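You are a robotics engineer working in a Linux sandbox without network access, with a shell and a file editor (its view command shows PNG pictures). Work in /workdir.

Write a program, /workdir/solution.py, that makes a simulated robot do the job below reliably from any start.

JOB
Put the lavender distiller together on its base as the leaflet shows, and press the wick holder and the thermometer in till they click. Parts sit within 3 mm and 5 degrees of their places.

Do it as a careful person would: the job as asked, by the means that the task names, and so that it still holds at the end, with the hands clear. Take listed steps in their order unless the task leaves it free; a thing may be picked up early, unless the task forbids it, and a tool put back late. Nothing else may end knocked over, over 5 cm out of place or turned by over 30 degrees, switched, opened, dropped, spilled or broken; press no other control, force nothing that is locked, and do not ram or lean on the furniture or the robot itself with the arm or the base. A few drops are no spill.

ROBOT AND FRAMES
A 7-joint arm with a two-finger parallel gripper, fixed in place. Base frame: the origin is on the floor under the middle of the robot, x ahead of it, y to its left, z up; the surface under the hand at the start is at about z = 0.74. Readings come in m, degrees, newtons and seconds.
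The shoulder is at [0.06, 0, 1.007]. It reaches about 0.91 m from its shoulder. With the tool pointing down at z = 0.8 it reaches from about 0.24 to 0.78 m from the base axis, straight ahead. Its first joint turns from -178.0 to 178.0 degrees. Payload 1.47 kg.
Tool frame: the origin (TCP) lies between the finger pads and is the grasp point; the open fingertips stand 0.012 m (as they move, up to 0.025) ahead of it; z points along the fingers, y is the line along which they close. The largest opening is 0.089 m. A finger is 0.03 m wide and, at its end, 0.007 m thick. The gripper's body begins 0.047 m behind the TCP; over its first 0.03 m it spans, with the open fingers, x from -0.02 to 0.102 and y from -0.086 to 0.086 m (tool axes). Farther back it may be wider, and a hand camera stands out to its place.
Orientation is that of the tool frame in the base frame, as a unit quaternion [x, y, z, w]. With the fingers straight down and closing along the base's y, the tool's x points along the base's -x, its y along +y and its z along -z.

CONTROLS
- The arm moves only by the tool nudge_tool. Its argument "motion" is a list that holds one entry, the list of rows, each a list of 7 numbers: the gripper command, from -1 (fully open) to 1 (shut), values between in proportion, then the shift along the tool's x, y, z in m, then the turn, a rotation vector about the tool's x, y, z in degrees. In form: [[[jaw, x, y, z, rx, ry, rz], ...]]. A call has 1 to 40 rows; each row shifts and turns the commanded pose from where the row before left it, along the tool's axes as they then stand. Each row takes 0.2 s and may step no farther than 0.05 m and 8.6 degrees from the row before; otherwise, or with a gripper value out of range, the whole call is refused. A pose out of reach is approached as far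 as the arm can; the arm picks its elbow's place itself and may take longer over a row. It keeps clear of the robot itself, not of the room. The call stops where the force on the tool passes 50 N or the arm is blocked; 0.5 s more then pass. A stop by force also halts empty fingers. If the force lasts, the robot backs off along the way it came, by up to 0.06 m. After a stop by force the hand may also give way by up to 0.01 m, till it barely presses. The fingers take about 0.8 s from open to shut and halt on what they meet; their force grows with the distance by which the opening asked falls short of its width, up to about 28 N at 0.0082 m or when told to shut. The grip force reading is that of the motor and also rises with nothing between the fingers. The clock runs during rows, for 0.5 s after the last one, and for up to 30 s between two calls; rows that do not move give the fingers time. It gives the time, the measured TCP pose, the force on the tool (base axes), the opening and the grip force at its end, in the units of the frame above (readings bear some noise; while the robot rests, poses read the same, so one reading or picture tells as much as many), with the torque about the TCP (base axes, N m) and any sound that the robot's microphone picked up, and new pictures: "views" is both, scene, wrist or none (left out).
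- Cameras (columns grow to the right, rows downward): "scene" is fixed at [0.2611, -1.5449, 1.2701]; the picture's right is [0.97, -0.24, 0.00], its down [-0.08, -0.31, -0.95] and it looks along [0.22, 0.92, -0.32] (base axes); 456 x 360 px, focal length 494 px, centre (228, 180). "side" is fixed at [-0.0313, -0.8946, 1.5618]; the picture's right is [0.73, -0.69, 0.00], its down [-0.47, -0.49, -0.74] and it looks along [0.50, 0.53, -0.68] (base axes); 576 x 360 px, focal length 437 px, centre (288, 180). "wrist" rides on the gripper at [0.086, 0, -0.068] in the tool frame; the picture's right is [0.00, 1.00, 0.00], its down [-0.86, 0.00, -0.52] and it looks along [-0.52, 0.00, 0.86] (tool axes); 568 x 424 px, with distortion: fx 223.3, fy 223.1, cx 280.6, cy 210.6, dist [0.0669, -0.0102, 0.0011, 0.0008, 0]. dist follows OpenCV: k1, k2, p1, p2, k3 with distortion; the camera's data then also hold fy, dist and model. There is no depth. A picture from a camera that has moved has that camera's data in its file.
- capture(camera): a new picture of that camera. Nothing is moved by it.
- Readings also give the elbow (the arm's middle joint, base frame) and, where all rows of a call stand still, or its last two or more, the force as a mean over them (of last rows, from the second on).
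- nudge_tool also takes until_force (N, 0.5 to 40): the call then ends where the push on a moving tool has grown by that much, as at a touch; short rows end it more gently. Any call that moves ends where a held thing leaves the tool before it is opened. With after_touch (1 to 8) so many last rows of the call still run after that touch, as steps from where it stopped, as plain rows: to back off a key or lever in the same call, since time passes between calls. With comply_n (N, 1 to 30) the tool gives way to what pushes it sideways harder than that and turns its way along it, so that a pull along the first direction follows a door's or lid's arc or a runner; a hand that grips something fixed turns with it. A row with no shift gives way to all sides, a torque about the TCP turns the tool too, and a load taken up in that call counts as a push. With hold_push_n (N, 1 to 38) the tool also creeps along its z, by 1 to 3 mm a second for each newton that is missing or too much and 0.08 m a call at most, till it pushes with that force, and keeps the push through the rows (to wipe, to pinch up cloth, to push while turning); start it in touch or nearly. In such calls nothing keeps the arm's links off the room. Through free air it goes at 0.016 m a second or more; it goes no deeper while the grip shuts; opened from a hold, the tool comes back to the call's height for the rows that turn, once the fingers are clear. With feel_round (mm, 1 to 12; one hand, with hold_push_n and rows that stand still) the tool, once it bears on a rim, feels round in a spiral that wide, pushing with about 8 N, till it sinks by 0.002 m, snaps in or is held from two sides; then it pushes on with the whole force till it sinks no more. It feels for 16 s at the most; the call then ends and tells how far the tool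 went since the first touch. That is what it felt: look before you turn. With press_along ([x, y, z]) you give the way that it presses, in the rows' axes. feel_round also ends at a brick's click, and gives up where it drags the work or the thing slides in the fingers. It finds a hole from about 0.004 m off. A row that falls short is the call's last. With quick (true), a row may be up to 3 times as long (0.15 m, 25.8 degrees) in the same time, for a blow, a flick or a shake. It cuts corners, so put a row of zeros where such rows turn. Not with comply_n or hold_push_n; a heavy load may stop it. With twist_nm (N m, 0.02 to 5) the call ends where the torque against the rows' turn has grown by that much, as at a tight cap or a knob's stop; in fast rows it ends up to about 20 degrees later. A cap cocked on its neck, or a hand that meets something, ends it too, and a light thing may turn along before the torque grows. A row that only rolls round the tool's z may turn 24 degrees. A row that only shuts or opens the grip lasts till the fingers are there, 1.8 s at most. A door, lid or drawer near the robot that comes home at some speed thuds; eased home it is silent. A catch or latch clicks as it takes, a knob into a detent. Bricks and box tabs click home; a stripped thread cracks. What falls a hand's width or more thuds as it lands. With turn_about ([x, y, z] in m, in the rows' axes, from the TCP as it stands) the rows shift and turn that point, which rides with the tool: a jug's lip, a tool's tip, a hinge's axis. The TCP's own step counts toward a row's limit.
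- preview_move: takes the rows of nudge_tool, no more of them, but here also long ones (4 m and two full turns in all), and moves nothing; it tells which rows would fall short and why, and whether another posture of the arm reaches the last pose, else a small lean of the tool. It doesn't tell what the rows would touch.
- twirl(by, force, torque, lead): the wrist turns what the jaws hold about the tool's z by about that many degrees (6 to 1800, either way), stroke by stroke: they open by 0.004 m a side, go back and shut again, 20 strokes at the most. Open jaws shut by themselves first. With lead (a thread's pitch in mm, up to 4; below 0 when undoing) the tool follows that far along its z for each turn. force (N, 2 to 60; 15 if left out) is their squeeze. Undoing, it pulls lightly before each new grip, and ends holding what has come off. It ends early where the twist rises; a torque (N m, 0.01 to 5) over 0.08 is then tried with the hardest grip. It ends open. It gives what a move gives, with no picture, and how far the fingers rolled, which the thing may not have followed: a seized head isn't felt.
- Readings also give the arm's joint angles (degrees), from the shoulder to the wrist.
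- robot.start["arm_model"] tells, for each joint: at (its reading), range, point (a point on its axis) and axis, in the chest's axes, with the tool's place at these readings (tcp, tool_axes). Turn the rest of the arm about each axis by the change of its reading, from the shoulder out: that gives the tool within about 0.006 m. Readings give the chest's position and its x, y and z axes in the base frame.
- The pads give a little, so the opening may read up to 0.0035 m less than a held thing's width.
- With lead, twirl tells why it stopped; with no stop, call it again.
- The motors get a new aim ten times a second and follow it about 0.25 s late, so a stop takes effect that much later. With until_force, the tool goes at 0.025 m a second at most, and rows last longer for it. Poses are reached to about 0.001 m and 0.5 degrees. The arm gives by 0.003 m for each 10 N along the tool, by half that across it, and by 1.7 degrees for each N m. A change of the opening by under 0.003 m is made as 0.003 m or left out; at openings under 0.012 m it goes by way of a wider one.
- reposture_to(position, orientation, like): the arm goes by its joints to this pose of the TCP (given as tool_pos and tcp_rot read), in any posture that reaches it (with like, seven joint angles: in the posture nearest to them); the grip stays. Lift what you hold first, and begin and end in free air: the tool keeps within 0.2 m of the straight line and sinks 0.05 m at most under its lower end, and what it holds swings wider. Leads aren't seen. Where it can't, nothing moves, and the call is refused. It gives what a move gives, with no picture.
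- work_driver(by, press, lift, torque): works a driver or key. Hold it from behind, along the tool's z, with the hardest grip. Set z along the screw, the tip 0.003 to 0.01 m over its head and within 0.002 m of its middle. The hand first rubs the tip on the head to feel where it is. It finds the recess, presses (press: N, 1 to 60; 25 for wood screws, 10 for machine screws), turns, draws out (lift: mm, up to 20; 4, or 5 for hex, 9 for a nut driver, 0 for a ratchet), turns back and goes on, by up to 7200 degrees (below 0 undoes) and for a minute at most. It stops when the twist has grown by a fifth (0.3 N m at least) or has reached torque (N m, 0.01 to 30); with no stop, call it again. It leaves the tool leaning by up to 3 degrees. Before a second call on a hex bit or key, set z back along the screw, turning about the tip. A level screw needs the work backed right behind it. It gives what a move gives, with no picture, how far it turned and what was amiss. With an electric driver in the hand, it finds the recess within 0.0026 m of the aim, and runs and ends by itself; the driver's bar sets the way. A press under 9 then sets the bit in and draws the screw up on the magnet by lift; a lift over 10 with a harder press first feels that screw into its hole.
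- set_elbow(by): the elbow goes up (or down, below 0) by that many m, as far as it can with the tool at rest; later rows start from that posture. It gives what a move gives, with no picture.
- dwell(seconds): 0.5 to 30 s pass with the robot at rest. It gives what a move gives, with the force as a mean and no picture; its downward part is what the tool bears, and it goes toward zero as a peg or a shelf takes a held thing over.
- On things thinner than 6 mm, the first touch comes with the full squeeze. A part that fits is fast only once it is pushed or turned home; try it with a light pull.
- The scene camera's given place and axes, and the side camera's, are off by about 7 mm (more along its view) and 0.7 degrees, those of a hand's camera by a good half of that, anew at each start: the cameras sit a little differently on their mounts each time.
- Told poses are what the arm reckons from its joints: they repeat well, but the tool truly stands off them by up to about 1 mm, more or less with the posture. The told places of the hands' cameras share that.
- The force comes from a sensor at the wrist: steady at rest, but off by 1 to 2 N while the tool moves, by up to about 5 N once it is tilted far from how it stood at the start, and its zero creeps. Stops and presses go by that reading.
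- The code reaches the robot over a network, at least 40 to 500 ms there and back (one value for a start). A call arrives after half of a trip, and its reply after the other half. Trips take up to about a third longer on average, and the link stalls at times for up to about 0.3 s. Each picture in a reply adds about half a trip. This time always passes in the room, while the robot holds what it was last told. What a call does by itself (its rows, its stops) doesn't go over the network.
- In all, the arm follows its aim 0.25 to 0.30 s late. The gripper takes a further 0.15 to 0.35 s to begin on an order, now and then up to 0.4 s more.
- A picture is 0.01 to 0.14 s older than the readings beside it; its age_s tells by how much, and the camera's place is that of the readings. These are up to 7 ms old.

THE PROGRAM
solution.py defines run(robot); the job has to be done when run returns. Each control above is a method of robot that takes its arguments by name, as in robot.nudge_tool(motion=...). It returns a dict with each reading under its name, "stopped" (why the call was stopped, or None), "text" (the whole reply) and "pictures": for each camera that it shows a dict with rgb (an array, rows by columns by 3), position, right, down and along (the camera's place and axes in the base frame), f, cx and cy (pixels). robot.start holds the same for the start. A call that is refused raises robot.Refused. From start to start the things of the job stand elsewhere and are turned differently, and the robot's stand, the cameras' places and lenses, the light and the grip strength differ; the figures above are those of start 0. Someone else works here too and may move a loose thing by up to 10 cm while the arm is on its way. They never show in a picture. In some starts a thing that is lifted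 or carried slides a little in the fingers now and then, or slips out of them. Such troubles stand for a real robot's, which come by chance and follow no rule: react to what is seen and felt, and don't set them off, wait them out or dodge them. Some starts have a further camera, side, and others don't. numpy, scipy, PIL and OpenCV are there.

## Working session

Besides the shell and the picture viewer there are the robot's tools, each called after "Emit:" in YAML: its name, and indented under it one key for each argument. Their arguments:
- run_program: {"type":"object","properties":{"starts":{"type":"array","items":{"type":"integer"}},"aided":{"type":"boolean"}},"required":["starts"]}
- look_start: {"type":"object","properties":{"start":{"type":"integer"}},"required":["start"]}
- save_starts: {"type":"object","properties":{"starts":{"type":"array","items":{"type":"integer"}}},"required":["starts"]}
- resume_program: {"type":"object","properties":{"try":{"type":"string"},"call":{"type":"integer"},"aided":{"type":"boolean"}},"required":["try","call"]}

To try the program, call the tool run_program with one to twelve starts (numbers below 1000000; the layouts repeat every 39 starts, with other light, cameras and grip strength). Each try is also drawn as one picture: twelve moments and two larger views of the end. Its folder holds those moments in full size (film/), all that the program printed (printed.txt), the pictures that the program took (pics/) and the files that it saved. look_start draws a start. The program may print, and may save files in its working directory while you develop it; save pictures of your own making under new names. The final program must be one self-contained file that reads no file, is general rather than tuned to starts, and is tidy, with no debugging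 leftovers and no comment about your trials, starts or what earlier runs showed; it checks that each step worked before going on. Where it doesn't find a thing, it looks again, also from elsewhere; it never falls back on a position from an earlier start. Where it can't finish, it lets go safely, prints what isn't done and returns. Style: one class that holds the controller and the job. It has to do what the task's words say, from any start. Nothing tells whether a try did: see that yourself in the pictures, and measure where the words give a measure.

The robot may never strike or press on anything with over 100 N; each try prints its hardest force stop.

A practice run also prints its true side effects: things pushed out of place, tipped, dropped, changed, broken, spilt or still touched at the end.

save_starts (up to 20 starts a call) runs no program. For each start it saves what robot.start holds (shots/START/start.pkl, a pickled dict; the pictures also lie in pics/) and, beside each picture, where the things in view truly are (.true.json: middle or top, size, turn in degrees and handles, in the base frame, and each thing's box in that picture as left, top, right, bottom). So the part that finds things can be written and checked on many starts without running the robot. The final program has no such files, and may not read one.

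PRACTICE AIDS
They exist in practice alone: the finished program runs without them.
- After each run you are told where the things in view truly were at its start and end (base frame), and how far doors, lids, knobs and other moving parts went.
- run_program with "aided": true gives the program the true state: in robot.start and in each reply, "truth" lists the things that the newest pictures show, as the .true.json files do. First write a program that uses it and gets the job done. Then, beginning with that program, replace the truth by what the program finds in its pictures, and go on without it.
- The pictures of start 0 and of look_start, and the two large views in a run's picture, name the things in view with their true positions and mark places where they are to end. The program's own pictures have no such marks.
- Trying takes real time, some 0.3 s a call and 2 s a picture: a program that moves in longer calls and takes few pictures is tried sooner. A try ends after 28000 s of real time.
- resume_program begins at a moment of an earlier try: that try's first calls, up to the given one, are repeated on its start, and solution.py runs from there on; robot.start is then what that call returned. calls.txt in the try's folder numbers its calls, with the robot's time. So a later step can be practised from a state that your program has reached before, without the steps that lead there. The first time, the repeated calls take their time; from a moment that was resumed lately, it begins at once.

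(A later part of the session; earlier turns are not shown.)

```bash
cd /workdir/dev; cat p1_geo.py
```

```text
"""Assembles the lavender distiller on its base, in the order of the leaflet."""

from functools import lru_cache
from itertools import product
from types import SimpleNamespace

import cv2
import numpy as np
from numpy.linalg import inv, norm
from scipy.spatial import ConvexHull, cKDTree
from scipy.spatial.transform import Rotation

MM = 0.001
TABLE = 0.74
OPEN = 0.089
HEADROOM = 0.118
UP = np.array([0.0, 0.0, 1.0])
DOWN = np.diag([-1.0, 1.0, -1.0, 1.0])


# ---------------------------------------------------------------- poses

def unit(v):
    return v / np.maximum(norm(v, axis=-1, keepdims=True), 1e-12)


def pose(position=(0, 0, 0), axes=np.eye(3)):
    T = np.eye(4)
    T[:3, :3], T[:3, 3] = axes, position
    return T


def turn(axis, degrees):
    return pose(axes=Rotation.from_euler(axis, degrees, degrees=True).as_matrix())


def shifted(T, shift):
    T = np.array(T)
    T[..., :3, 3] += shift
    return T


def raised(T, height):
    return shifted(T, np.multiply.outer(height, UP))


def apply(T, points):
    return points @ T[:3, :3].T + T[:3, 3]


def swung(T, pivot, shift, rotvec):
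    """T turned about the point pivot, then shifted."""
    R = Rotation.from_rotvec(rotvec).as_matrix()
    return pose(pivot + shift - R @ pivot, R) @ T


def angle(a, b):
    return np.degrees(np.arctan2(norm(np.cross(a, b)), a @ b))


def heading(v):
    return np.degrees(np.arctan2(v[..., 1], v[..., 0]))


def polar(radius, degrees, z=0.0):
    return np.array([radius * np.cos(np.radians(degrees)), radius * np.sin(np.radians(degrees)), z])


def spaced(a, b, step):
    """Midpoints of equal pieces of at most about step between a and b."""
    n = max(1, round(norm(np.subtract(b, a)) / step))
    return np.add(a, np.multiply.outer((np.arange(n) + 0.5) / n, np.subtract(b, a)))


# ---------------------------------------------------------------- solids (given in mm)

# The shades that each material shows: three tints, relative to the table's, and the spread of each.
SHADES = {
    'table': [(0, 0, 0, .025, .02, .12), (-.03, -.02, -.45, .04, .03, .3)],
    'wood': [(.41, -.19, -.43, .03, .05, .15), (.43, -.36, -.77, .05, .14, .25)],
    'slate': [(.13, .18, -.56, .03, .03, .2), (.06, .15, -1.03, .1, .08, .4)],
    'copper': [(.48, -.25, -.39, .15, .12, .3), (.68, -1.05, -1.25, .2, .22, .25), (.68, -.6, -.6, .12, .18, .3),
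               (1.15, -.55, -1.5, .2, .3, .35)],
    'brass': [(.27, -.33, -.3, .09, .13, .33), (.5, -1.15, -1.12, .16, .28, .25), (.4, -.69, -.35, .06, .18, .3)],
    'iron': [(-.05, -.08, -1.4, .17, .11, .35), (.19, .08, -1, .08, .06, .25)],
    'steel': [(.14, .05, -.33, .05, .035, .3), (.16, .13, .02, .04, .05, .18), (.04, .02, -.35, .04, .03, .3)],
    'white': [(.19, .09, .11, .04, .03, .25)],
    'violet': [(.26, .45, -.35, .06, .12, .3), (.12, .17, -.15, .05, .06, .2)],
    'glass': [(.08, .08, -.05, .03, .04, .15)],
}
MATERIALS = list(SHADES)


def lathe(profile, at=(0, 0, 0), sharp=np.inf):
    """A turned solid. The profile runs from below over the outside to the top: 'material r,z r,z ...'.

    Its edges show in pictures up to the distance sharp.
    """
    points, stuff, current = [], [], None
    for word in profile.split():
        if word in MATERIALS:
            current = MATERIALS.index(word)
        else:
            points.append([float(x) * MM for x in word.split(',')])
            stuff.append(current)
    return SimpleNamespace(kind='lathe', points=np.array(points), stuff=np.array(stuff[1:]),
                           frame=pose(np.multiply(at, MM)), sharp=sharp * MM)


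def block(material, low, high, lean=0):
    return SimpleNamespace(kind='block', points=np.array([low, high]) * MM,
                           stuff=np.array([MATERIALS.index(material)]), frame=turn('y', lean), sharp=np.inf)


def tube(material, radius, *path):
    """A round bar along a path, kept as a chain of balls."""
    path = np.array(path) * MM
    chain = np.vstack([spaced(a, b, 0.7 * radius * MM) for a, b in zip(path, path[1:])])
    return SimpleNamespace(kind='tube', points=chain, radius=radius * MM,
                           stuff=np.array([MATERIALS.index(material)]), frame=np.eye(4), sharp=np.inf)


def thirds(radius, x=0):
    return [polar(radius, a) + [x, 0, 0] for a in (90, 210, 330)]


def legs(radius, x, low, high):
    return [tube('iron', 3, p + UP * (low + 2), p + UP * high) for p in thirds(radius, x)]


SHAPES = {
    'leaflet': [block('white', (0, -211, 0), (3, 211, 305), lean=30)],
    'base': [block('wood', (-144.5, -74.5, 0), (144.5, 74.5, 15.5)),
             lathe('iron 39.6,64.7 49.7,64.7 49.7,71.7 39.6,71.7 39.6,64.7', (-75, 0, 0)),
             lathe('brass 26.8,15.8 26.8,20.4 23.8,20.4 23.8,15.8', (-75, 0, 0)),
             lathe('brass 23,15.8 23,20.8 19.6,20.8 19.6,15.8', (75, 0, 0)),
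             *[lathe('brass 8.4,15.8 8.4,27.8 5.1,27.8 5.1,15.8', p) for p in thirds(43, 75)],
             *legs(44.7, -75, 16, 65)],
    'rack': [block('slate', (-107.2, -19.8, 0), (107.2, 19.8, 20))],
    'cradle': [block('slate', (-92.8, -15.6, 0), (92.8, 15.6, 6)), block('slate', (-88, -13, 6), (-62, 13, 78)),
               block('slate', (62, -13, 6), (88, 13, 18))],
    'burner': [lathe('brass 0,0 21.6,0 21.6,16 9,20.3 9,28.9 5.8,28.9 5.8,18.5 0,18.5')],
    'flask': [lathe('violet 18,8.5 18,25.4'), lathe('glass 0,0 17.7,0 17.7,30 9,42 9,56 0,56', sharp=170)],
    'wick holder': [lathe('steel 0,0 4.7,0 4.7,8.3 9,8.3 9,17.6 2.9,17.6 2.9,23 0,23')],
    'funnel': [lathe('steel 0,0 4.1,0 4.1,11 8,11 17,24 17,31.2 15.3,31.2 15.3,26 7,14 0,14')],
    'pot': [lathe('copper 0,0 36,0 36,4 48.9,11 56.5,23 55.2,39.5 53,51 41.4,61.6 27.6,69 27.6,73 '
                  'brass 27.6,85 25,85 25,73 copper 19.5,73 19.5,66 0,5')],
    'stand': [lathe('iron 35.8,92 47.6,92 47.6,101.9 35.8,101.9 35.8,92'), *legs(42.8, 0, 0, 93)],
    'sieve': [lathe('steel 0,0 23.8,0 23.8,2.3 5.2,2.3 5.2,21 0,21')],
    'bucket': [lathe('copper 0,0 34.5,0 34.5,5 41.6,5 41.6,77.6 39,77.6 39,5.5 5,5.5 5,0'),
               lathe('brass 41.6,15 42.4,17 41.6,19', sharp=0),
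               lathe('brass 41.6,68.5 42.4,70.5 41.6,72.5', sharp=0)],
    'column': [lathe('brass 15,0 23.3,0 23.3,8.5 27.6,8.5 27.6,12.3 copper 25.5,12.3 25.5,56 28,56 28,59.8 '
                     'brass 28,71.9 25.1,71.9 25.1,59 copper 20.3,59 20.3,12 15,12')],
    'worm': [lathe('copper 0,0 3.5,0 3.5,18 brass 13.2,18 13.2,21.2 0,21.2'),
             lathe('copper 4.4,74 4.4,98 brass 10.3,98 10.3,115 7.9,115 7.9,101 0,101'),
             tube('copper', 3.2, *[polar(23.9, 134 + 36 * (z - 50), z) for z in np.arange(30, 73, 0.25)])],
    'basket': [lathe('violet 0,0 18.3,0 18.3,36.5 steel 23.6,36.5 23.6,38.4 18.9,38.4 violet 5.2,38.4 '
                     'steel 5.2,55.9 0,55.9')],
    'lid': [lathe('brass 11.2,0 37.3,0 37.3,5.5 42.9,5.5 42.9,8.8 16,8.8 16,21.7 11.2,21.7 11.2,0')],
    'helmet': [lathe('brass 0,0 23.2,0 23.2,8.7 27.5,8.7 27.5,12.6 copper 26.2,12.6 34.4,21.2 38.2,27 34.9,40.5 '
                     '25.5,46.8 10.4,53 brass 10.4,69.7 8,69.7 8,56 0,56')],
    'swan neck': [tube('copper', 4.8, (-75, 0, 84), (-74.5, 0, 90), (-70, 0, 97.5), (-63, 0, 101), (-34, 0, 101),
                       (-28, 0, 98), (67, 0, 51.5), (73, 0, 46.5), (75, 0, 40), (75, 0, 35)),
                  lathe('brass 0,60 4.8,60 4.8,84', (-75, 0, 0)), lathe('brass 0,0 4.8,0 4.8,35', (75, 0, 0)),
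                  lathe('brass 0,65.5 6.9,65.5 6.9,90 4.4,90 4.4,79 0,79', (25.5, 0, 0))],
    'thermometer': [lathe('steel 0,0 3.6,0 3.6,10 copper 6.2,10 6.2,16.3 white 6.2,51.5 0,51.5')],
}


def hit(solid, origin, rays):
    """For rays from one origin, in the solid's frame: the parameter of the first hit and its material."""
    with np.errstate(all='ignore'):
        if solid.kind == 'block':
            a, b = (solid.points[:, None] - origin) / rays
            enter, leave = np.minimum(a, b).max(1), np.maximum(a, b).min(1)
            t = np.where((enter <= leave) & (enter > 0), enter, np.inf)[:, None]
        elif solid.kind == 'tube':
            balls, length = solid.points - origin, norm(rays, axis=1)[:, None]
            along = rays @ balls.T / length
            t = (along - np.sqrt(solid.radius ** 2 - (balls ** 2).sum(1) + along ** 2)) / length
            t = np.where(t > 0, t, np.inf).min(1, keepdims=True)
        else:
            (r, z), (dr, dz) = solid.points[:-1].T, np.diff(solid.points, axis=0).T
            dz = np.where(np.abs(dz) < 2e-5, 2e-5, dz)
            r0, r1 = r + dr / dz * (origin[2] - z), dr / dz * rays[:, 2:]
            a = (rays[:, :2] ** 2).sum(1)[:, None] - r1 ** 2
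            b = (rays[:, :2] @ origin[:2])[:, None] - r0 * r1
            root = np.sqrt(b * b - a * (origin[:2] @ origin[:2] - r0 ** 2))
            t = np.full(a.shape, np.inf)
            for s in ((-b - root) / a, (-b + root) / a):
                share = (origin[2] + s * rays[:, 2:] - z) / dz
                t = np.where((share >= 0) & (share <= 1) & (s > 0) & (s < t), s, t)
    return t.min(1), solid.stuff[t.argmin(1)]


def cast(solids, T, origin, rays):
    """First hits of rays on a thing that stands at T, and their materials. Glass counts as far behind all else."""
    first, stuff = np.full(len(rays), np.inf), np.zeros(len(rays), int)
    for solid in solids:
        back = inv(T @ solid.frame)
        t, material = hit(solid, apply(back, origin), rays @ back[:3, :3].T)
        t += 100 * (material == MATERIALS.index('glass'))
        first, stuff = np.minimum(t, first), np.where(t < first, material, stuff)
    return first, stuff


def outline(solid, eye, step):
    """Points, tangents and normals of the creases and contours that a solid shows to the eye."""
    points, pieces = solid.points, []
    if solid.kind == 'tube':
        along = unit(np.gradient(points, axis=0))
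        side = unit(np.cross(along, points - eye))
        pieces = [(points + s * solid.radius * side, along, s * side) for s in (-1, 1)]
    elif solid.kind == 'block':
        for k, axis in enumerate(np.eye(3)):
            for signs in ((-1, -1), (-1, 1), (1, -1), (1, 1)):
                out = np.roll((0, *signs), k)
                start = np.where(out > 0, points[1], points[0])
                line = spaced(start, start + axis * (points[1] - points[0]), 2 * step)
                pieces.append((line, axis + 0 * line, unit(out) + 0 * line))
    else:
        faces = unit(np.diff(points, axis=0)[:, ::-1] * [1, -1])
        distance, bearing = max(norm(eye[:2]), 1e-9), np.arctan2(eye[1], eye[0])
        for k, (r, z) in enumerate(points):
            a, b = max(k - 1, 0), min(k, len(faces) - 1)
            phi = np.linspace(0, 2 * np.pi, int(2 * np.pi * r / step), endpoint=False)
            front = [faces[j, 0] * (distance * np.cos(phi - bearing) - r) + faces[j, 1] * (eye[2] - z) > 0
                     for j in (a, b)]
            crease = a == b or faces[a] @ faces[b] < 0.8 or solid.stuff[a] != solid.stuff[b]
            phi = phi[(front[0] | front[1]) if crease else (front[0] ^ front[1])]
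            radial, out = np.column_stack([np.cos(phi), np.sin(phi), 0 * phi]), unit(faces[a] + faces[b])
            pieces.append((radial * r + UP * z, np.cross(UP, radial), radial * out[0] + UP * out[1]))
        for a, b, (nr, nz) in zip(points, points[1:], faces):
            cosine = (a[0] - nz / nr * (eye[2] - a[1])) / distance if nr > 1e-3 else 1
            if abs(cosine) < 1:
                for sign in (-1, 1):
                    plane = np.array([polar(1, np.degrees(bearing + sign * np.arccos(cosine))), UP])
                    line = spaced(a, b, step) @ plane
                    pieces.append((line, unit(b - a) @ plane + 0 * line, [nr, nz] @ plane + 0 * line))
    return [np.vstack(column) for column in zip(*pieces)]


def skin(solid, step):
    """Points on a solid's surface, in its thing's frame, and their materials."""
    points, pieces = solid.points, []
    if solid.kind == 'tube':
        along = unit(np.gradient(points, axis=0))
        side = unit(np.cross(along, [0.05, 1, 0]))
        ring = [points + solid.radius * (np.cos(a) * side + np.sin(a) * np.cross(along, side))
                for a in np.arange(8) * np.pi / 4]
        pieces = [(np.stack(ring, 1)[::max(1, int(step / solid.radius))].reshape(-1, 3), solid.stuff[0])]
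    elif solid.kind == 'block':
        ticks = [np.linspace(a, b, 2 + int((b - a) / step)) for a, b in points.T]
        grid = np.stack(np.meshgrid(*ticks), -1).reshape(-1, 3)
        pieces = [(grid[((grid == points[0]) | (grid == points[1])).any(1)], solid.stuff[0])]
    else:
        for a, b, stuff in zip(points, points[1:], solid.stuff):
            for r, z in np.linspace(a, b, 2 + int(norm(b - a) / step)):
                phi = np.linspace(0, 2 * np.pi, 1 + int(2 * np.pi * r / step), endpoint=False)
                pieces.append((np.column_stack([r * np.cos(phi), r * np.sin(phi), z + 0 * phi]), stuff))
    return (apply(solid.frame, np.vstack([p for p, _ in pieces])),
            np.concatenate([np.full(len(p), stuff) for p, stuff in pieces]))


@lru_cache(None)
def cloud(name, step=0.003):
    return np.vstack([skin(solid, step)[0] for solid in SHAPES[name]])


@lru_cache(None)
def samples(name):
    """Some points spread at random over the lower part of a thing, and their materials."""
    points, stuff = [np.concatenate(column) for column in zip(*[skin(solid, 0.003) for solid in SHAPES[name]])]
    chosen = np.random.default_rng(0).permutation(np.flatnonzero(points[:, 2] < HEADROOM))[:150]
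    return points[chosen], stuff[chosen]


@lru_cache(None)
def middle(name):
    return (cloud(name).min(0) + cloud(name).max(0)) / 2


@lru_cache(None)
def extent(name):
    return norm(cloud(name) - middle(name), axis=1).max()


def grounded(name, T):
    """The pose T, shifted so that the thing has its middle over the origin and its lowest point at no height."""
    return shifted(T, [*-apply(T, middle(name))[:2], -apply(T, cloud(name))[:, 2].min()])


@lru_cache(None)
def rests(name):
    """The ways in which a part can lie on a flat top, upright first."""
    points = cloud(name)
    section = np.column_stack([norm(points[:, :2], axis=1), points[:, 2]])
    section = np.vstack([section, section * [-1, 1]])
    hull, weight, tilts = ConvexHull(section), np.array([0, points[:, 2].mean()]), {0}
    for (i, j), (nr, nz, _) in zip(hull.simplices, hull.equations):
        edge, tilt = section[j] - section[i], abs(round(np.degrees(np.arctan2(nr, -nz))))
        if tilt > 20 and (nr > 0 or tilt == 180) and -0.1 < (weight - section[i]) @ edge / (edge @ edge) < 1.1:
            tilts.add(tilt)
    ways = {'stand': [np.eye(4), turn('y', 77) @ turn('z', -30), turn('y', 180)],
            'swan neck': [np.eye(4), turn('x', 88), turn('x', -88)]}.get(name, [turn('y', a) for a in sorted(tilts)])
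    return [grounded(name, T) for T in ways]


# ---------------------------------------------------------------- the hand (tool frame)

def tip(width):
    """How far the fingertips stand ahead of the TCP at an opening."""
    return np.sqrt(0.055 ** 2 - (width / 2 - 0.009) ** 2) - 0.030


def finger_boxes(inner, outer):
    """Boxes (low and high corner) that the fingers sweep between two openings."""
    front, back, y0, y1 = max(tip(inner), tip(outer)), min(tip(inner), tip(outer)), inner / 2, outer / 2
    right = np.array([[[-0.015, y0, back - 0.018], [0.015, y1 + 0.007, front]],
                      [[-0.015, y0, back - 0.040], [0.015, y1 + 0.012, front - 0.017]],
                      [[-0.016, y0 + 0.002, back - 0.074], [0.016, y1 + 0.036, front - 0.045]]])
    return np.concatenate([right, np.sort(right * [1, -1, 1], axis=1)])


def body_boxes(width):
    side = width / 2 + 0.042
    return np.array([[[-0.021, -side, -0.100], [0.021, side, -0.047]],
                     [[-0.042, -0.052, -0.290], [0.042, 0.052, -0.077]],
                     [[-0.061, -0.022, -0.137], [-0.035, 0.022, -0.095]],
                     [[0.020, -0.025, -0.125], [0.104, 0.025, -0.047]]])


@lru_cache(None)
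def hand_points(inner, outer):
    """Points on the hand while its fingers move between two openings."""
    boxes = [(box, 0.006) for box in finger_boxes(inner, outer)] + [(box, 0.012) for box in body_boxes(outer)]
    return np.vstack([skin(block('iron', *box / MM), spacing)[0] for box, spacing in boxes])


def corners(boxes):
    pick = np.array(np.meshgrid(*[(0, 1)] * 3)).reshape(3, -1).T
    return np.where(pick, boxes[:, None, 1], boxes[:, None, 0])


def box_gap(boxes, points):
    """Least signed distance between any of the boxes and any of the points near them."""
    points = points[((points > boxes[:, 0].min(0) - 0.003) & (points < boxes[:, 1].max(0) + 0.003)).all(1)]
    out = np.abs(points[:, None] - boxes.mean(1)) - (boxes[:, 1] - boxes[:, 0]) / 2
    return (norm(np.maximum(out, 0), axis=2) + np.minimum(out.max(2), 0)).min(initial=0.003)


# ---------------------------------------------------------------- pictures

def project(lens, points):
    """Pixels of points in the camera's frame; far outside the picture for points that it cannot show."""
    depth = np.maximum(points[..., 2], 1e-4)
    x, y = np.clip(points[..., 0] / depth, -1.7, 1.7), np.clip(points[..., 1] / depth, -1.4, 1.4)
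    k1, k2, p1, p2, k3 = lens.dist
    r = x * x + y * y
    gain = 1 + r * (k1 + r * (k2 + r * k3))
    return np.stack([lens.f[0] * (x * gain + 2 * p1 * x * y + p2 * (r + 2 * x * x)) + lens.centre[0],
                     lens.f[1] * (y * gain + p1 * (r + 2 * y * y) + 2 * p2 * x * y) + lens.centre[1]], -1)


def make_lens(picture):
    f, centre = (picture['f'], picture.get('fy', picture['f'])), (picture['cx'], picture['cy'])
    dist = [float(k) for k in picture.get('dist', np.zeros(5))]
    rows, columns = picture['rgb'].shape[:2]
    pixels = np.stack(np.meshgrid(np.arange(columns), np.arange(rows)), -1).astype(float)
    matrix = np.array([[f[0], 0, centre[0]], [0, f[1], centre[1]], [0, 0, 1]])
    flat = cv2.undistortPoints(pixels.reshape(-1, 1, 2), matrix, np.array(dist)).reshape(rows, columns, 2)
    return SimpleNamespace(f=f, centre=centre, dist=dist, size=np.array([columns, rows]),
                           rays=np.dstack([flat, np.ones((rows, columns))]))


def camera_pose(picture):
    axes = np.column_stack([picture['right'], picture['down'], picture['along']])
    return pose(picture['position'], Rotation.from_matrix(axes).as_matrix())


def cover(lens, point_sets, margin):
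    """Mask of the pixels that convex bodies cover, each given by points in the camera's frame."""
    mask = np.zeros(lens.size[::-1], np.uint8)
    for points in point_sets:
        if (points[:, 2] > 0.01).any():
            pixels = project(lens, points[points[:, 2] > 0.01])
            cv2.fillConvexPoly(mask, cv2.convexHull(np.round(pixels).astype(np.int32)), 1)
    return grown(mask, margin)


def pixel_index(lens, pixels):
    """Rows and columns for looking pixels up; those outside the picture fall on its border."""
    cells = np.clip(pixels + 0.5, 0, lens.size - 1).astype(int)
    return cells[..., 1], cells[..., 0]


def tints(rgb):
    """Per pixel: log red over green, log blue over green, and log brightness."""
    logs = np.log(cv2.GaussianBlur(rgb.astype(np.float32), (0, 0), 0.6) + 12)
    return np.dstack([logs[..., 0] - logs[..., 1], logs[..., 2] - logs[..., 1], logs.mean(2)])


def greenish(tint):
    red, blue, light = np.moveaxis(tint, 2, 0)
    return (red < -0.04) & (blue < 0.08) & (red + blue < -0.19) & (light > 4.0)


def beliefs(tint):
    """Per pixel and material: the log of how likely the pixel shows it, kept off zero."""
    tint = tint.reshape(-1, 3)
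    density = np.array([np.mean([np.exp(-0.5 * (((tint - shade[:3]) / shade[3:]) ** 2).sum(1)) / shade[3:].prod()
                                 for shade in np.float32(shades)], 0) for shades in SHADES.values()]).T
    return np.log(density / (density.sum(1, keepdims=True) + 0.5) + 0.03)


def clearance(mask):
    """The distance of each pixel from the nearest one of the mask."""
    return cv2.distanceTransform(np.uint8(~mask), cv2.DIST_L2, 5)


def grown(mask, margin):
    return cv2.dilate(mask.astype(np.uint8), np.ones((2 * margin + 1,) * 2, np.uint8)) > 0


def find_edges(image, pixels, normals, reach):
    """Offset along each normal to the likeliest edge within reach pixels, and a weight for its strength."""
    steps = np.arange(-reach - 1, reach + 1.01, 0.5)
    profile = 0
    for side in (-1, 0, 1):
        at = ((pixels + side * normals[:, ::-1] * [1, -1])[:, None] + steps[:, None] * normals[:, None]).astype('f4')
        profile = profile + cv2.remap(image, at[..., 0], at[..., 1], cv2.INTER_CUBIC,
                                      borderMode=cv2.BORDER_REPLICATE) / 3
    slope, steps = norm(profile[:, 2:] - profile[:, :-2], axis=2), steps[2:-2]
    before, at, after = slope[:, :-2], slope[:, 1:-1], slope[:, 2:]
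    merit = ((at >= before) & (at > after)) * np.minimum(at, 3) * np.exp(-0.5 * (steps / (0.6 * reach)) ** 2)
    best = np.arange(len(merit)), merit.argmax(1)
    bend = np.minimum(before[best] - 2 * at[best] + after[best], -1e-6)
    offset = steps[best[1]] + np.clip(0.25 * (before[best] - after[best]) / bend, -0.5, 0.5)
    return offset, (merit[best] > 0) * np.clip((at[best] - 0.3) / 1.2, 0, 1)
```

```bash
cd /workdir/dev; cat p2_job.py
```

```text
# ---------------------------------------------------------------- the job (mm, in the base's frame)

def step(x, z, rims, *guides, click=None):
    """A part's place, the heights above it at which the part may catch on a rim, and the openings that guide it.

    A guide is another part, a point of that part, and the point of this part that belongs over it.
    """
    return SimpleNamespace(place=pose(np.array([x, 0, z]) * MM), rims=np.multiply(rims, MM), click=click,
                           guides=[(on, np.multiply(at, MM), np.multiply(own, MM)) for on, at, own in guides])


def onto(name, x=0, z=0):
    return name, (x, 0, z), (0, 0, 0)


def snap_fit(pushes, face, gap):
    """The pushes (N) that a part takes while held, and the face and the gap for the fingertips to press it by."""
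    return SimpleNamespace(pushes=pushes, face=face * MM, gap=gap * MM)


STEPS = {
    'burner': step(-75, 16, [5], onto('base', x=-75)),
    'flask': step(75, 16, [5], onto('base', x=75)),
    'wick holder': step(-75, 37, [8.5], onto('burner', z=29), click=snap_fit((), 17.6, 10)),
    'funnel': step(75, 60, [11], onto('flask', z=56)),
    'pot': step(-75, 66, [6], onto('base', x=-75)),
    'stand': step(75, 16, [12], onto('base', x=75)),
    'sieve': step(-75, 138.7, [12], onto('pot', z=85)),
    'bucket': step(75, 112, [5], onto('stand', z=102)),
    'column': step(-75, 142, [9], onto('pot', z=85)),
    'worm': step(75, 99, [18], onto('bucket', z=8)),
    'basket': step(-75, 166, [12, 50], onto('column', z=72)),
    'lid': step(75, 184.3, [5.5, 30], onto('worm', z=115)),
    'helmet': step(-75, 205.2, [9], onto('column', z=72)),
    'swan neck': step(0, 200.2, [14], ('helmet', (0, 0, 70), (-75, 0, 0)), ('worm', (0, 0, 115), (75, 0, 0))),
    'thermometer': step(25.5, 280.5, [10], onto('swan neck', x=25.5, z=90), click=snap_fit((18, 26), 51.5, 0)),
}
FIXTURES = ('leaflet', 'base', 'rack', 'cradle')
SMALL = ('flask', 'funnel', 'sieve', 'wick holder', 'thermometer')
TINY = ('wick holder',)
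IN_HOLDER = {'thermometer': 10 * MM, 'swan neck': 6 * MM}
SYMMETRY = {'stand': 3, 'swan neck': 1, 'base': 1, 'rack': 2, 'cradle': 1, 'leaflet': 1}
TOP_HEAVY = ('worm', 'funnel', 'thermometer', 'swan neck')
TOPPLING = {'funnel': 95, 'sieve': 50, 'lid': 77}
TAKING, SNUG, LEAVING = 0.014, 0.007, 0.006
STRIDES = np.array([40, 40, 45, 45, 60, 60, 100])
FEELING = [polar(r * MM, 360 * k / n + 10 * r) for r, n in ((0, 1), (1.2, 6), (2.4, 9), (3.8, 12)) for k in range(n)]
SPINS = np.array([turn('z', a) for a in range(0, 360, 15)])


@lru_cache(None)
def stances(name):
    """The poses in which a thing may be found around the origin, in groups that differ by a turn of under 180."""
    ways, groups = [grounded(name, np.eye(4))] if name in FIXTURES else rests(name), []
    on_rack = [raised(ways[1], SHAPES['rack'][0].points[1, 2])] if name == 'thermometer' else []
    for T in (raised(ways[0], IN_HOLDER.get(name, 0)), *ways[1:], *on_rack):
        span = 360 / SYMMETRY.get(name, 360) if abs(T[2, 2]) > 0.99 else 360
        turns = np.arange(0, span, min(np.degrees(0.008 / extent(name)), 20))
        groups += np.array_split(np.array([turn('z', a) @ T for a in turns]), 1 + (span > 180))
    return groups


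def zone(width, low, high, frame=np.eye(4), pitches=(-90, *range(-72, 73, 8), 90), cost=0.0, rolls=False, extra=()):
    """A stretch of a part that the fingers may take: its width, and its ends along the z of its frame.

    A style of holding it is the tool's pitch, and how far aside and how deep the stretch lies between the pads.
    """
    anchor = max((low + high) / 2, high - 9)
    frame = frame @ pose(UP * anchor * MM)
    return SimpleNamespace(width=width * MM, line=(np.arange(low, high, 0.5) - anchor) * MM, cost=cost, firm=True,
                           styles=[*product(pitches, (0, -4, 4, -7, 7, -10, 10), (2.5, 4, 6, 9, 12, 18)), *extra],
                           frames=frame @ SPINS if rolls else SPINS @ frame)


def belly(width, low, high):
    """Grips from any side on a wide stretch of a part, for when it has fallen over."""
    return SimpleNamespace(width=width * MM, line=spaced(low - high, high - low, 1) / 2 * MM, cost=2.5, firm=True,
                           styles=list(product(range(-180, 180, 15), (0, -8, 8), (4, 11))),
                           frames=SPINS @ pose(UP * (low + high) / 2 * MM))


def underside(width, low, high):
    """Grips on a stretch from below, for when the part lies upside down."""
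    return zone(width, -high, -low, turn('x', 180), cost=2.5)


def leg(radius, low, high):
    """Grips on any of three legs. The part swings in such a grip, so it can only be laid down from there."""
    stretch = belly(6, low, high)
    stretch.firm = False
    stretch.frames = np.array([turn('z', a) @ pose(polar(radius, 0, (low + high) / 2) * MM) @ spin
                               for a in (90, 210, 330) for spin in SPINS[::3]])
    return stretch


def wall(inner, outer, low, high):
    """Grips across the rim of a hollow part. The inner finger bears with both its edges, evenly about the axis."""
    for side, pitch, under in product((-1, 1), range(-40, 41, 8), (6, 12, 18)):
        cos, sin, _ = polar(1, abs(pitch))
        front, back = -max(under - (high - low), 0) * sin / cos, -(under * sin + 30) / cos
        width = outer - np.sqrt(inner ** 2 - ((front - back) / 2) ** 2)
        ahead, below = (front + back) / 2 + 15 * cos, min((high - low) / 2, 9) - under - 15 * sin
        style = pitch, -np.sign(pitch) * (ahead * cos - below * sin), -(ahead * sin + below * cos)
        if under + 30 * sin < 34 * cos:
            yield zone(width, low, high, pose((0, side * (outer - width / 2) * MM, 0)), (), extra=[style])


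def slantwise(name, slant):
    """A grip right across a lying part, with the fingers closing at a slant to its section."""
    frame = turn('x', slant) @ turn('y', 90)
    points = apply(inv(frame), cloud(name))
    a, b = [points[np.abs(points[:, 1] - end(points[:, 1])) < 0.0002].mean(0) for end in (np.min, np.max)]
    stretch = zone((b - a)[1] / MM, -3, 3, frame @ pose((a + b) / 2 * [1, 1, 0]), range(-24, 25, 12), cost=2)
    stretch.styles = [style for style in stretch.styles if abs(style[1]) < 8]
    return stretch


ZONES = {
    'burner': [zone(18, 21, 29), belly(43.2, 0, 16)],
    'flask': [zone(18, 43, 56), belly(35.6, 0, 30)],
    'wick holder': [zone(18, 8.3, 17.6, extra=[(68, -2.3, 2.2), (-22, -7.5, 3.8)]), belly(18, 8.3, 17.6),
                    *[slantwise('wick holder', slant) for slant in (-68, -48, -27, 27, 48, 68, 90)]],
    'funnel': [zone(34, 24, 31.2), belly(34, 24, 31.2), underside(8.2, 0, 11)],
    'pot': [zone(55.2, 70, 85), belly(55.2, 70, 85)],
    'stand': [*wall(35.1, 47.6, 92, 102), zone(10, 35.8, 47.6, pose(UP * 97 * MM) @ turn('x', 90), [0], cost=3),
              leg(42.8, 45, 85)],
    'sieve': [zone(12, 3, 21), belly(47.6, -1, 3.3)],
    'bucket': [*wall(39, 41.9, 30, 77.6), zone(77.6, 20, 34.5, pose(UP * 38.8 * MM) @ turn('x', 90), [0], cost=3),
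               belly(84.4, 10, 26)],
    'column': [zone(56, 56, 72), belly(55.2, 6, 14)],
    'worm': [zone(20.6, 98, 115), zone(54.2, 32, 62, pitches=[-90, -70, 70, 90])],
    'basket': [zone(12, 39, 56), belly(36.6, 0, 30)],
    'lid': [zone(32, 9, 21.7), belly(85.8, 5, 9.3)],
    'helmet': [zone(20.8, 53, 69.7), belly(76, 24, 31)],
    'swan neck': [zone(9.6, -14, 9, pose((-5 * MM, 0, 86.7 * MM)) @ turn('y', -64), range(-144, 145, 8), rolls=True)],
    'thermometer': [zone(12.4, 22, 51.5)],
}


@lru_cache(None)
def grasps(name):
    """All ways to hold a part. Each has the tool's pose in the part's frame for every spin about the axis."""
    found = []
    for stretch in ZONES[name]:
        fingers = finger_boxes(stretch.width + 0.003, stretch.width + 0.012)
        for pitch, aside, deep in np.multiply(stretch.styles, (1, MM, MM)):
            x, z = aside + stretch.line * np.sin(np.radians(pitch)), deep + stretch.line * np.cos(np.radians(pitch))
            z = z[(np.abs(x) < 0.014) & (z > 0.0007)]
            tools = stretch.frames @ turn('y', -pitch) @ DOWN @ pose((-aside, 0, deep - tip(stretch.width)))
            if len(z) >= 8 and box_gap(fingers[[0, 1, 3, 4]], apply(inv(tools[0]), cloud(name))) > 0.0009:
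                cost = stretch.cost + 16 / min(len(z), 32) + (aside / 0.012) ** 2 + 0.005 / z.max()
                found.append(SimpleNamespace(cost=cost, tools=tools, width=stretch.width, depth=z.max(),
                                             firm=stretch.firm))
    return found


def lean_cost(name, tools, opening):
    """The cost of the tools' lean. The fingers have to close level, except on the swan neck's tube."""
    lean, slope = np.degrees(np.arccos(np.clip(-tools[:, 2, 2], -1, 1))), np.abs(tools[:, 2, 1])
    lowest = tools[:, 2, 3] + tools[:, 2, 2] * tip(opening) - np.abs(tools[:, 2, :2]) @ [0.015, opening / 2 + 0.007]
    fit = (slope < (0.25 if name == 'stand' else 0.14)) | (name == 'swan neck')
    return np.where(fit & (lean < 75) & (lowest > TABLE), (lean / 30) ** 2 + slope ** 2, np.inf)


def gate(name, T, tool, opening):
    """The pose from which the hand slides in to a grip along its fingers, where the part bars the way from above."""
    fingers, points = finger_boxes(opening, opening), apply(T, cloud(name))
    least = min(box_gap(fingers, apply(inv(tool), points)) - 0.001, 0.002)
    for back in np.arange(0, 0.07, 0.015):
        entry = tool @ pose(UP * -back)
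        if all(box_gap(fingers, apply(inv(raised(entry, h)), points)) > least for h in np.arange(0, 0.1, 0.005)):
            return entry @ pose(UP * -0.01 * (back > 0))
    return entry


# ---------------------------------------------------------------- heights above the floor, seen from above

CELL, CORNER, CELLS = 0.002, np.array([-0.4, -1.15]), np.array([760, 1150])
VOXEL = np.array([0.004, 0.004, 0.008])


def cells(points, size=1):
    index = np.clip(((points[..., :2] - CORNER) / (CELL * size)).astype(int), 0, CELLS // size - 1)
    return index[..., 0], index[..., 1]


def disc(radius):
    return cv2.getStructuringElement(cv2.MORPH_ELLIPSE, (2 * radius + 1,) * 2)


def height_maps(points, lowest=TABLE):
    """The tops of the points, widened by what fingers, hand and arm each have to keep from them."""
    top = np.full(CELLS, lowest, np.float32)
    np.maximum.at(top, cells(points), points[:, 2])
    near = cv2.dilate(top, disc(7))
    return SimpleNamespace(tight=cv2.dilate(top, np.ones((3, 3))), near=near,
                           loose=np.maximum(cv2.dilate(near, disc(6)), TABLE + HEADROOM),
                           arm=cv2.dilate(near, np.ones((41, 41))))


def depth_in(heights, poses, points):
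    """For each pose: how far each of the points lies under the heights."""
    world = np.swapaxes(poses[:, :3, :3] @ points.T + poses[:, :3, 3:], 1, 2)
    return heights[cells(world)] - world[..., 2]


def table_top(pictures):
    """The cells, five times as coarse, that the green table covers within the arm's reach."""
    points = np.stack([*np.meshgrid(*map(np.arange, CELLS // 5), indexing='ij'), np.zeros(CELLS // 5)], -1)
    points, votes = (points + 0.5) * 5 * CELL * [1, 1, 0] + [*CORNER, TABLE], 0
    for picture in pictures:
        lens, vote = make_lens(picture), np.where(greenish(tints(picture['rgb'])), 3, -2)
        vote[[0, -1]] = vote[:, [0, -1]] = 0
        votes = votes + vote[pixel_index(lens, project(lens, apply(inv(camera_pose(picture)), points)))]
    green = cv2.morphologyEx(np.uint8((votes > 0) & (norm(points[..., :2], axis=2) < 1.2)), cv2.MORPH_OPEN, disc(1))
    patches, top = cv2.findContours(green, cv2.RETR_EXTERNAL, cv2.CHAIN_APPROX_SIMPLE)[0], np.zeros_like(green)
    if patches:
        cv2.fillConvexPoly(top, cv2.convexHull(max(patches, key=cv2.contourArea)), 1)
    return top > 0


class Trouble(Exception):
    """A step did not work out, and may be tried again."""


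class Lost(Exception):
    """The job cannot go on."""
```

```bash
cd /workdir/dev; cat p3_arm.py
```

```text
class Distiller:
    """Controls the robot and puts the distiller together."""

    def __init__(self, robot):
        self.robot, self.state = robot, dict(robot.start)
        model, chest = self.state['arm_model'], pose(self.state['chest position'], np.array(self.state['chest axes']).T)
        self.zero, self.limits = np.array(model['at']), np.array(model['range'])
        self.pivots, self.axes = apply(chest, np.array(model['point'])), unit(model['axis'] @ chest[:3, :3].T)
        self.flange = chest @ pose(model['tcp'], np.array(model['tool_axes']).T)
        self.lens, self.eye = make_lens(self.state['pictures']['wrist']), np.eye(4)
        self.mount = inv(self.tool) @ camera_pose(self.state['pictures']['wrist'])
        self.aim, self.opening, self.heard = self.tool, OPEN, ''
        self.at, self.missed, self.examined, self.done, self.shaken = {}, {}, set(), {}, False
        self.load, self.held, self.grasp, self.origin, self.failed = None, None, None, None, []
        self.ground, self.table_tint = table_top(self.state['pictures'].values()), np.array([-0.2, -0.13, 5.1])
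        self.maps = height_maps(np.zeros((1, 3)), TABLE + 0.26)

    # ------------------------------------------------------------ the arm's model

    def forward(self, postures):
        """Tool poses, joint points and joint axes for rows of joint angles."""
        T, points, axes = np.tile(np.eye(4), (len(postures), 1, 1)), [], []
        for pivot, axis, angles in zip(self.pivots, self.axes, np.radians(postures - self.zero).T):
            points.append(T[:, :3, :3] @ pivot + T[:, :3, 3])
            axes.append(T[:, :3, :3] @ axis)
            R = Rotation.from_rotvec(np.outer(angles, axis)).as_matrix()
            T[:, :3, 3], T[:, :3, :3] = points[-1] - T[:, :3, :3] @ R @ pivot, T[:, :3, :3] @ R
        return T @ self.flange, np.stack(points, 1), np.stack(axes, 1)

    def inverse(self, tools, seeds=None):
        """Postures for tool poses, elbow up or near the seeds, and which of them the arm can take with ease."""
        if seeds is None:
            bearing = heading(tools[:, :3, 3] - 0.2 * tools[:, :3, 2] - self.pivots[0])
            q = np.tile([0.0, 10, 0, 90, 0, 80, 0], (len(tools), 1))
            q[:, 0], q[:, 6] = bearing, (bearing - heading(tools[:, :3, 1]) + 90) % 360 - 180
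        else:
            q = np.array(seeds, float)
        free, busy = [0, 1, 3, 4, 5, 6], np.arange(len(tools))
        for _ in range(24):
            T, points, axes = self.forward(q[busy])
            twist = Rotation.from_matrix(tools[busy, :3, :3] @ np.swapaxes(T[:, :3, :3], 1, 2)).as_rotvec()
            error = np.hstack([tools[busy, :3, 3] - T[:, :3, 3], 0.3 * twist])
            J = np.dstack([np.cross(axes, T[:, None, :3, 3] - points), 0.3 * axes])[:, free]
            change = np.degrees(np.linalg.solve(J @ np.swapaxes(J, 1, 2) + 1e-4 * np.eye(6), J @ error[..., None]))[..., 0]
            q[np.ix_(busy, free)] += change / np.maximum(np.abs(change).max(1, keepdims=True) / 25, 1)
            busy = busy[norm(error, axis=1) > 5e-4]
            if not len(busy):
                break
        if seeds is None:
            q = (q + 180) % 360 - 180
        good = ((q > self.limits[:, 0] + 10) & (q < self.limits[:, 1] - 10)).all(1) & (q[:, 3] > 46)
        good[busy] = False
        return q, good

    def arm_clear(self, postures):
        """Which postures keep forearm and wrist off the things, and the hand off the arm's own column."""
        tools, points, axes = self.forward(postures)
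        balls = points[:, 4, None] - np.linspace(0, 0.34, 8)[:, None] * axes[:, 4, None]
        hand = np.swapaxes(tools[:, :3, :3] @ corners(body_boxes(OPEN)).reshape(-1, 3).T + tools[:, :3, 3:], 1, 2)
        column = norm(np.concatenate([hand, balls[:, :1]], 1)[..., :2] - self.pivots[0, :2], axis=2).min(1)
        return (balls[..., 2] - 0.07 > self.maps.arm[cells(balls)]).all(1) & (column > 0.13)

    # ------------------------------------------------------------ moving

    @property
    def tool(self):
        return pose(self.state['tool_pos'], Rotation.from_quat(self.state['tcp_rot']).as_matrix())

    @property
    def posture(self):
        return np.array(self.state['joint angles'])

    def call(self, control, **arguments):
        """Runs a control and tells whether it ran to its end."""
        try:
            reply = getattr(self.robot, control)(**arguments)
        except self.robot.Refused as refusal:
            raise Trouble(f'{control} was refused: {refusal}') from refusal
        self.state.update(reply)
        self.heard += str(reply.get('heard', ''))
        if reply['stopped']:
            self.aim = self.tool
        if self.load and self.state['gripper_width'] < max(self.grasp.width - 0.008, 0.001):
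            name, self.load = self.load, None
            self.lose(name, self.tool[:3, 3])
            self.shaken = bool(self.done) and norm((self.tool - self.at['base'])[:2, 3]) < 0.25
            raise Trouble(f'the {name} slipped out of the fingers')
        return not reply['stopped']

    def glide(self, *legs, **options):
        """Moves the tool in straight legs, each a pose and a length of step. Tells whether nothing stopped it."""
        start, rows, jaw = self.aim, [], 1 - 2 * self.opening / OPEN
        for target, stride in legs:
            way, start, self.aim = inv(self.aim) @ target, self.aim, target
            spin = Rotation.from_matrix(way[:3, :3]).as_rotvec(degrees=True)
            n = min(int(max(norm(way[:3, 3]) / stride, norm(spin) / 5)) + 1, 40 // len(legs))
            shifts = Rotation.from_rotvec(np.outer(np.arange(n) / -n, spin), degrees=True).apply(way[:3, 3])
            rows += [[float(x) for x in (jaw, *shift / n, *spin / n)] for shift in shifts]
        if self.call('nudge_tool', motion=[rows], **options):
            return True
        line = unit((target - start)[:3, 3])
        on_line = shifted(target, line * ((self.tool - target)[:3, 3] @ line))
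        if norm((on_line - self.tool)[:3]) < 0.02 and norm((on_line - self.tool)[:3, 3]) < 0.0015:
            self.aim = on_line
        return False

    def set_fingers(self, opening):
        self.opening = min(opening, OPEN)
        self.glide((self.aim, 1))

    def carried(self):
        """Points on the hand and on what it holds, in the tool's frame."""
        hand = hand_points(*[round(self.grasp.width if self.load else self.opening, 3)] * 2)
        return np.vstack([hand, apply(self.held, cloud(self.load, 0.008))]) if self.load else hand

    def update_maps(self, without=None):
        """Maps the things. The next part, while it is not known for sure, may also be stuck over its place."""
        things = [apply(T, cloud(name)) for name, T in self.at.items() if name != without]
        for name in self.left()[:1]:
            if self.done and name not in (*self.examined, without, self.load):
                things.append(apply(raised(self.goal(name), 0.03), cloud(name)))
        self.maps = height_maps(np.vstack([np.zeros((1, 3))] + things))

    def rise(self):
        """Goes straight up, as far as the arm can, until hand and load are above everything near them."""
        lift = depth_in(self.maps.loose, self.aim[None], self.carried()).max() + 0.012
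        if lift > 0.008:
            self.glide((raised(self.aim, min(lift, 0.02)), 0.005), (raised(self.aim, lift), 0.02))

    def above(self, posture, lift):
        """A posture that holds the tool higher, drawn in toward the robot as far as that takes."""
        tool = self.forward(posture[None])[0][0]
        inward = polar(-1, heading(tool[:3, 3] - self.pivots[0]))
        shifts = np.outer([0, 0.03, 0.06, 0.1, 0.15, 0.22], inward) + UP * lift
        q, good = self.inverse(shifted([tool] * len(shifts), shifts), [posture] * len(shifts))
        return q[good.argmax()] if good.any() else posture

    def route(self, end):
        """Postures that lead to the posture end without coming near anything, or None."""
        start, points = self.posture, self.carried()
        for first, last in sorted(product((0, 0.05, 0.11, 0.18, 0.26), repeat=2), key=sum):
            corners_ = [start, self.above(start, first), self.above(end, last), end]
            path = np.vstack([spaced(a, b, 2.0) for a, b in zip(corners_, corners_[1:])])
            depth = depth_in(self.maps.loose, self.forward(path)[0], points).max(1)
            if (depth <= max(depth[0], depth[-1], -0.005) + 0.003).all() and self.arm_clear(path).all():
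                pieces = [np.linspace(a, b, 1 + int(np.ceil((np.abs(b - a) / STRIDES).max() - 0.02)))[1:]
                          for a, b in zip(corners_, corners_[1:])]
                return np.vstack(pieces)[:-1]
        return None

    def travel(self, target, posture):
        """Takes the tool through free air to a pose."""
        self.rise()
        way = self.route(posture)
        if way is None:
            raise Trouble('there is no free way for the arm')
        for T, q in [*zip(self.forward(way)[0] if len(way) else [], way), (target, posture)]:
            if not self.call('reposture_to', position=T[:3, 3].tolist(), like=q.tolist(),
                             orientation=Rotation.from_matrix(T[:3, :3]).as_quat().tolist()):
                raise Trouble(f'the arm was stopped: {self.state["stopped"]}')
            self.aim = T

    # ------------------------------------------------------------ planning

    def stance(self, name, tools, width, play, load, margin=0.0003):
        """For tool poses at which a part is taken or left: cost (infinite if unfit), and pose and posture above."""
        hand = hand_points(width, width + play)
        cost, perches, postures = lean_cost(name, tools, width + play), tools.copy(), np.zeros((len(tools), 7))
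        wrists = tools[:, :3, 3] - 0.247 * tools[:, :3, 2]
        k = np.flatnonzero((cost < np.inf) & (norm(wrists - self.pivots[0], axis=1) < 0.712))
        for points in (hand[::23], hand):
            k = k[depth_in(self.maps.tight, tools[k], points).max(1) < -margin]
        fit = np.zeros(len(tools), bool)
        if len(k):
            lift = depth_in(self.maps.loose, tools[k], np.vstack([hand, load])).max(1)
            perches[k] = raised(tools[k], np.maximum(lift + 0.012, 0.03))
            low, fit[k] = self.inverse(tools[k])
            postures[k], good = self.inverse(perches[k], low)
            fit[k] &= good & self.arm_clear(low) & (np.abs(postures[k] - low).max(1) < 50)
            crowded = (depth_in(self.maps.near, tools[k], hand) > -0.004).sum(1)
            strain = (low[:, 6] / 200) ** 2 + (low[:, 4] / 130) ** 2 + np.exp((46 - postures[k, 3]) / 6)
            cost[k] += np.sqrt(crowded) / 15 + strain
            for failed in self.failed:
                cost[k] += 1.5 * (norm((tools[k] - failed)[:, :3] * [1, 1, 1, 20], axis=(1, 2)) < 0.9)
        return np.where(fit, cost, np.inf), perches, postures

    def match(self, name, sources, targets, taking=TAKING):
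        """The easiest way to take a part from one of the poses sources to one of the poses targets, or None."""
        period, best, least = 24 // SYMMETRY.get(name, 24), None, np.inf
        usable = [g for g in grasps(name) if len(sources) and len(targets) and (g.firm or targets[0, 2, 2] < 0.9)]
        bounds = [g.cost + sum(lean_cost(name, ends[0] @ g.tools, g.width + LEAVING).min() for ends in (sources, targets))
                  for g in usable]
        for bound, grasp in sorted(zip(bounds, usable), key=lambda pair: pair[0]):
            if bound >= least - (0.5 if best else 0):
                break
            own, ends = apply(inv(grasp.tools[0]), cloud(name, 0.008)), {}
            sides = [('take', sources, taking), ('leave', targets, LEAVING)]
            for side, poses, play in sorted(sides, key=lambda side: len(side[1])):
                tools = (poses[:, None] @ grasp.tools).reshape(-1, 4, 4)
                ends[side] = tools, *self.stance(name, tools, grasp.width, play, own)
                if ends[side][1].min() == np.inf:
                    break
            else:
                tools, costs, perches, postures = ends['take']
                onward = ends['leave'][1].reshape(-1, period).min(0)
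                total = grasp.cost + (costs.reshape(-1, period) + onward).ravel()
                k = total.argmin()
                if total[k] < least:
                    least = total[k]
                    best = SimpleNamespace(grasp=grasp, source=sources[k // 24], hold=grasp.tools[k % 24],
                                           perch=perches[k], posture=postures[k], targets=targets, opening=grasp.width + taking,
                                           sources=sources[total.reshape(-1, 24).min(1) < least + 4])
        return best

    def spots(self, name, rest, turns, shun=None):
        """Poses for a part in the given rest on free patches of the table, well away from the point shun."""
        points = np.array([polar(r, a, TABLE) for r in np.arange(0.3, 0.64, 0.02) for a in range(-120, 121, 3)])
        points += self.pivots[0] * [1, 1, 0]
        usable = (clearance(~self.ground)[cells(points, 5)] > 8) & (shun is None or norm(points - shun, axis=1) > 0.22)
        room, chosen = clearance(self.maps.tight > TABLE + 0.002)[cells(points)] * CELL * usable, []
        radius = norm(apply(rest, cloud(name))[:, :2], axis=1).max()
        needed = np.clip(room.max() - 0.02, radius + 0.005, radius + 0.035)
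        for k in np.argsort(-room):
            if room[k] > needed and len(chosen) < 24 and all(norm(points[k] - p) > 0.055 for p in chosen):
                chosen.append(points[k])
        poses = [pose(p) @ turn('z', 360 * k / turns) @ rest for p in chosen for k in range(turns)]
        return np.reshape(poses, (-1, 4, 4))

    def sturdy(self, name, move):
        """Those of a move's sources from which it also works if the part lies turned a little."""
        own, costs = apply(inv(move.hold), cloud(name, 0.008)), 0
        for swing in np.radians((-7, 7)):
            tools = np.vstack([swung(T, T[:3, 3], 0, UP * swing) @ move.grasp.tools for T in move.sources])
            costs = costs + self.stance(name, tools, move.grasp.width, TAKING, own)[0].reshape(-1, 24).min(1)
        return move.sources[costs <= costs.min() + 3]

    def stages(self, name, tilt):
        """Sets of poses that bring a part with some tilt nearer to its place, the best first."""
        yield self.goal(name)[None]
        brink = [grounded(name, turn('y', TOPPLING[name]))] if name in TOPPLING else []
        for rest in sorted(rests(name) + brink, key=lambda T: -T[2, 2]):
            upright = rest[2, 2] > 0.99
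            if angle(rest[:3, 2], UP) < tilt - 30 and (name not in TOP_HEAVY if upright else tilt > 100):
                yield self.spots(name, rest, 1 if upright else 12)
        if name == 'swan neck' and tilt > 30 and 'cradle' in self.at:
            yield raised(self.at['cradle'], IN_HOLDER[name])[None]

    def plan(self, name, shun=None):
        """The next move for a part: toward its place, else to a free patch from which it can go on, else None.

        With shun, the part is only to be moved away from that point.
        """
        self.update_maps(without=name)
        here, move = self.at[name][None], None
        tilt = angle(here[0, :3, 2], UP)
        stages, rest = list(self.stages(name, tilt)), grounded(name, here[0])
        for targets, play in product(stages if shun is None else (), (TAKING, SNUG)):
            move = move or self.match(name, here, targets, play)
        for targets in stages if tilt > 30 or name not in TOP_HEAVY else ():
            later = None if move else self.match(name, self.spots(name, rest, 12, shun), targets)
            for sources, play in product((self.sturdy(name, later), later.sources) if later else (), (TAKING, SNUG)):
                move = move or self.match(name, here, sources, play)
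        if move:
            move.final = move.targets is stages[0]
        return move

    def goal(self, name):
        """Where a part belongs, given how the parts that take it stand."""
        T, guides = self.at['base'] @ STEPS[name].place, STEPS[name].guides
        pairs = np.array([(apply(self.at[on], at), apply(T, own)) for on, at, own in guides if on in self.at])
        if len(pairs) == 2:
            theirs, ours = heading(pairs[1] - pairs[0])
            T = swung(T, T[:3, 3], 0, UP * np.radians(theirs - ours))
        return shifted(T, (pairs[:, 0] - pairs[:, 1]).mean(0) * [1, 1, 0]) if len(pairs) else T
```

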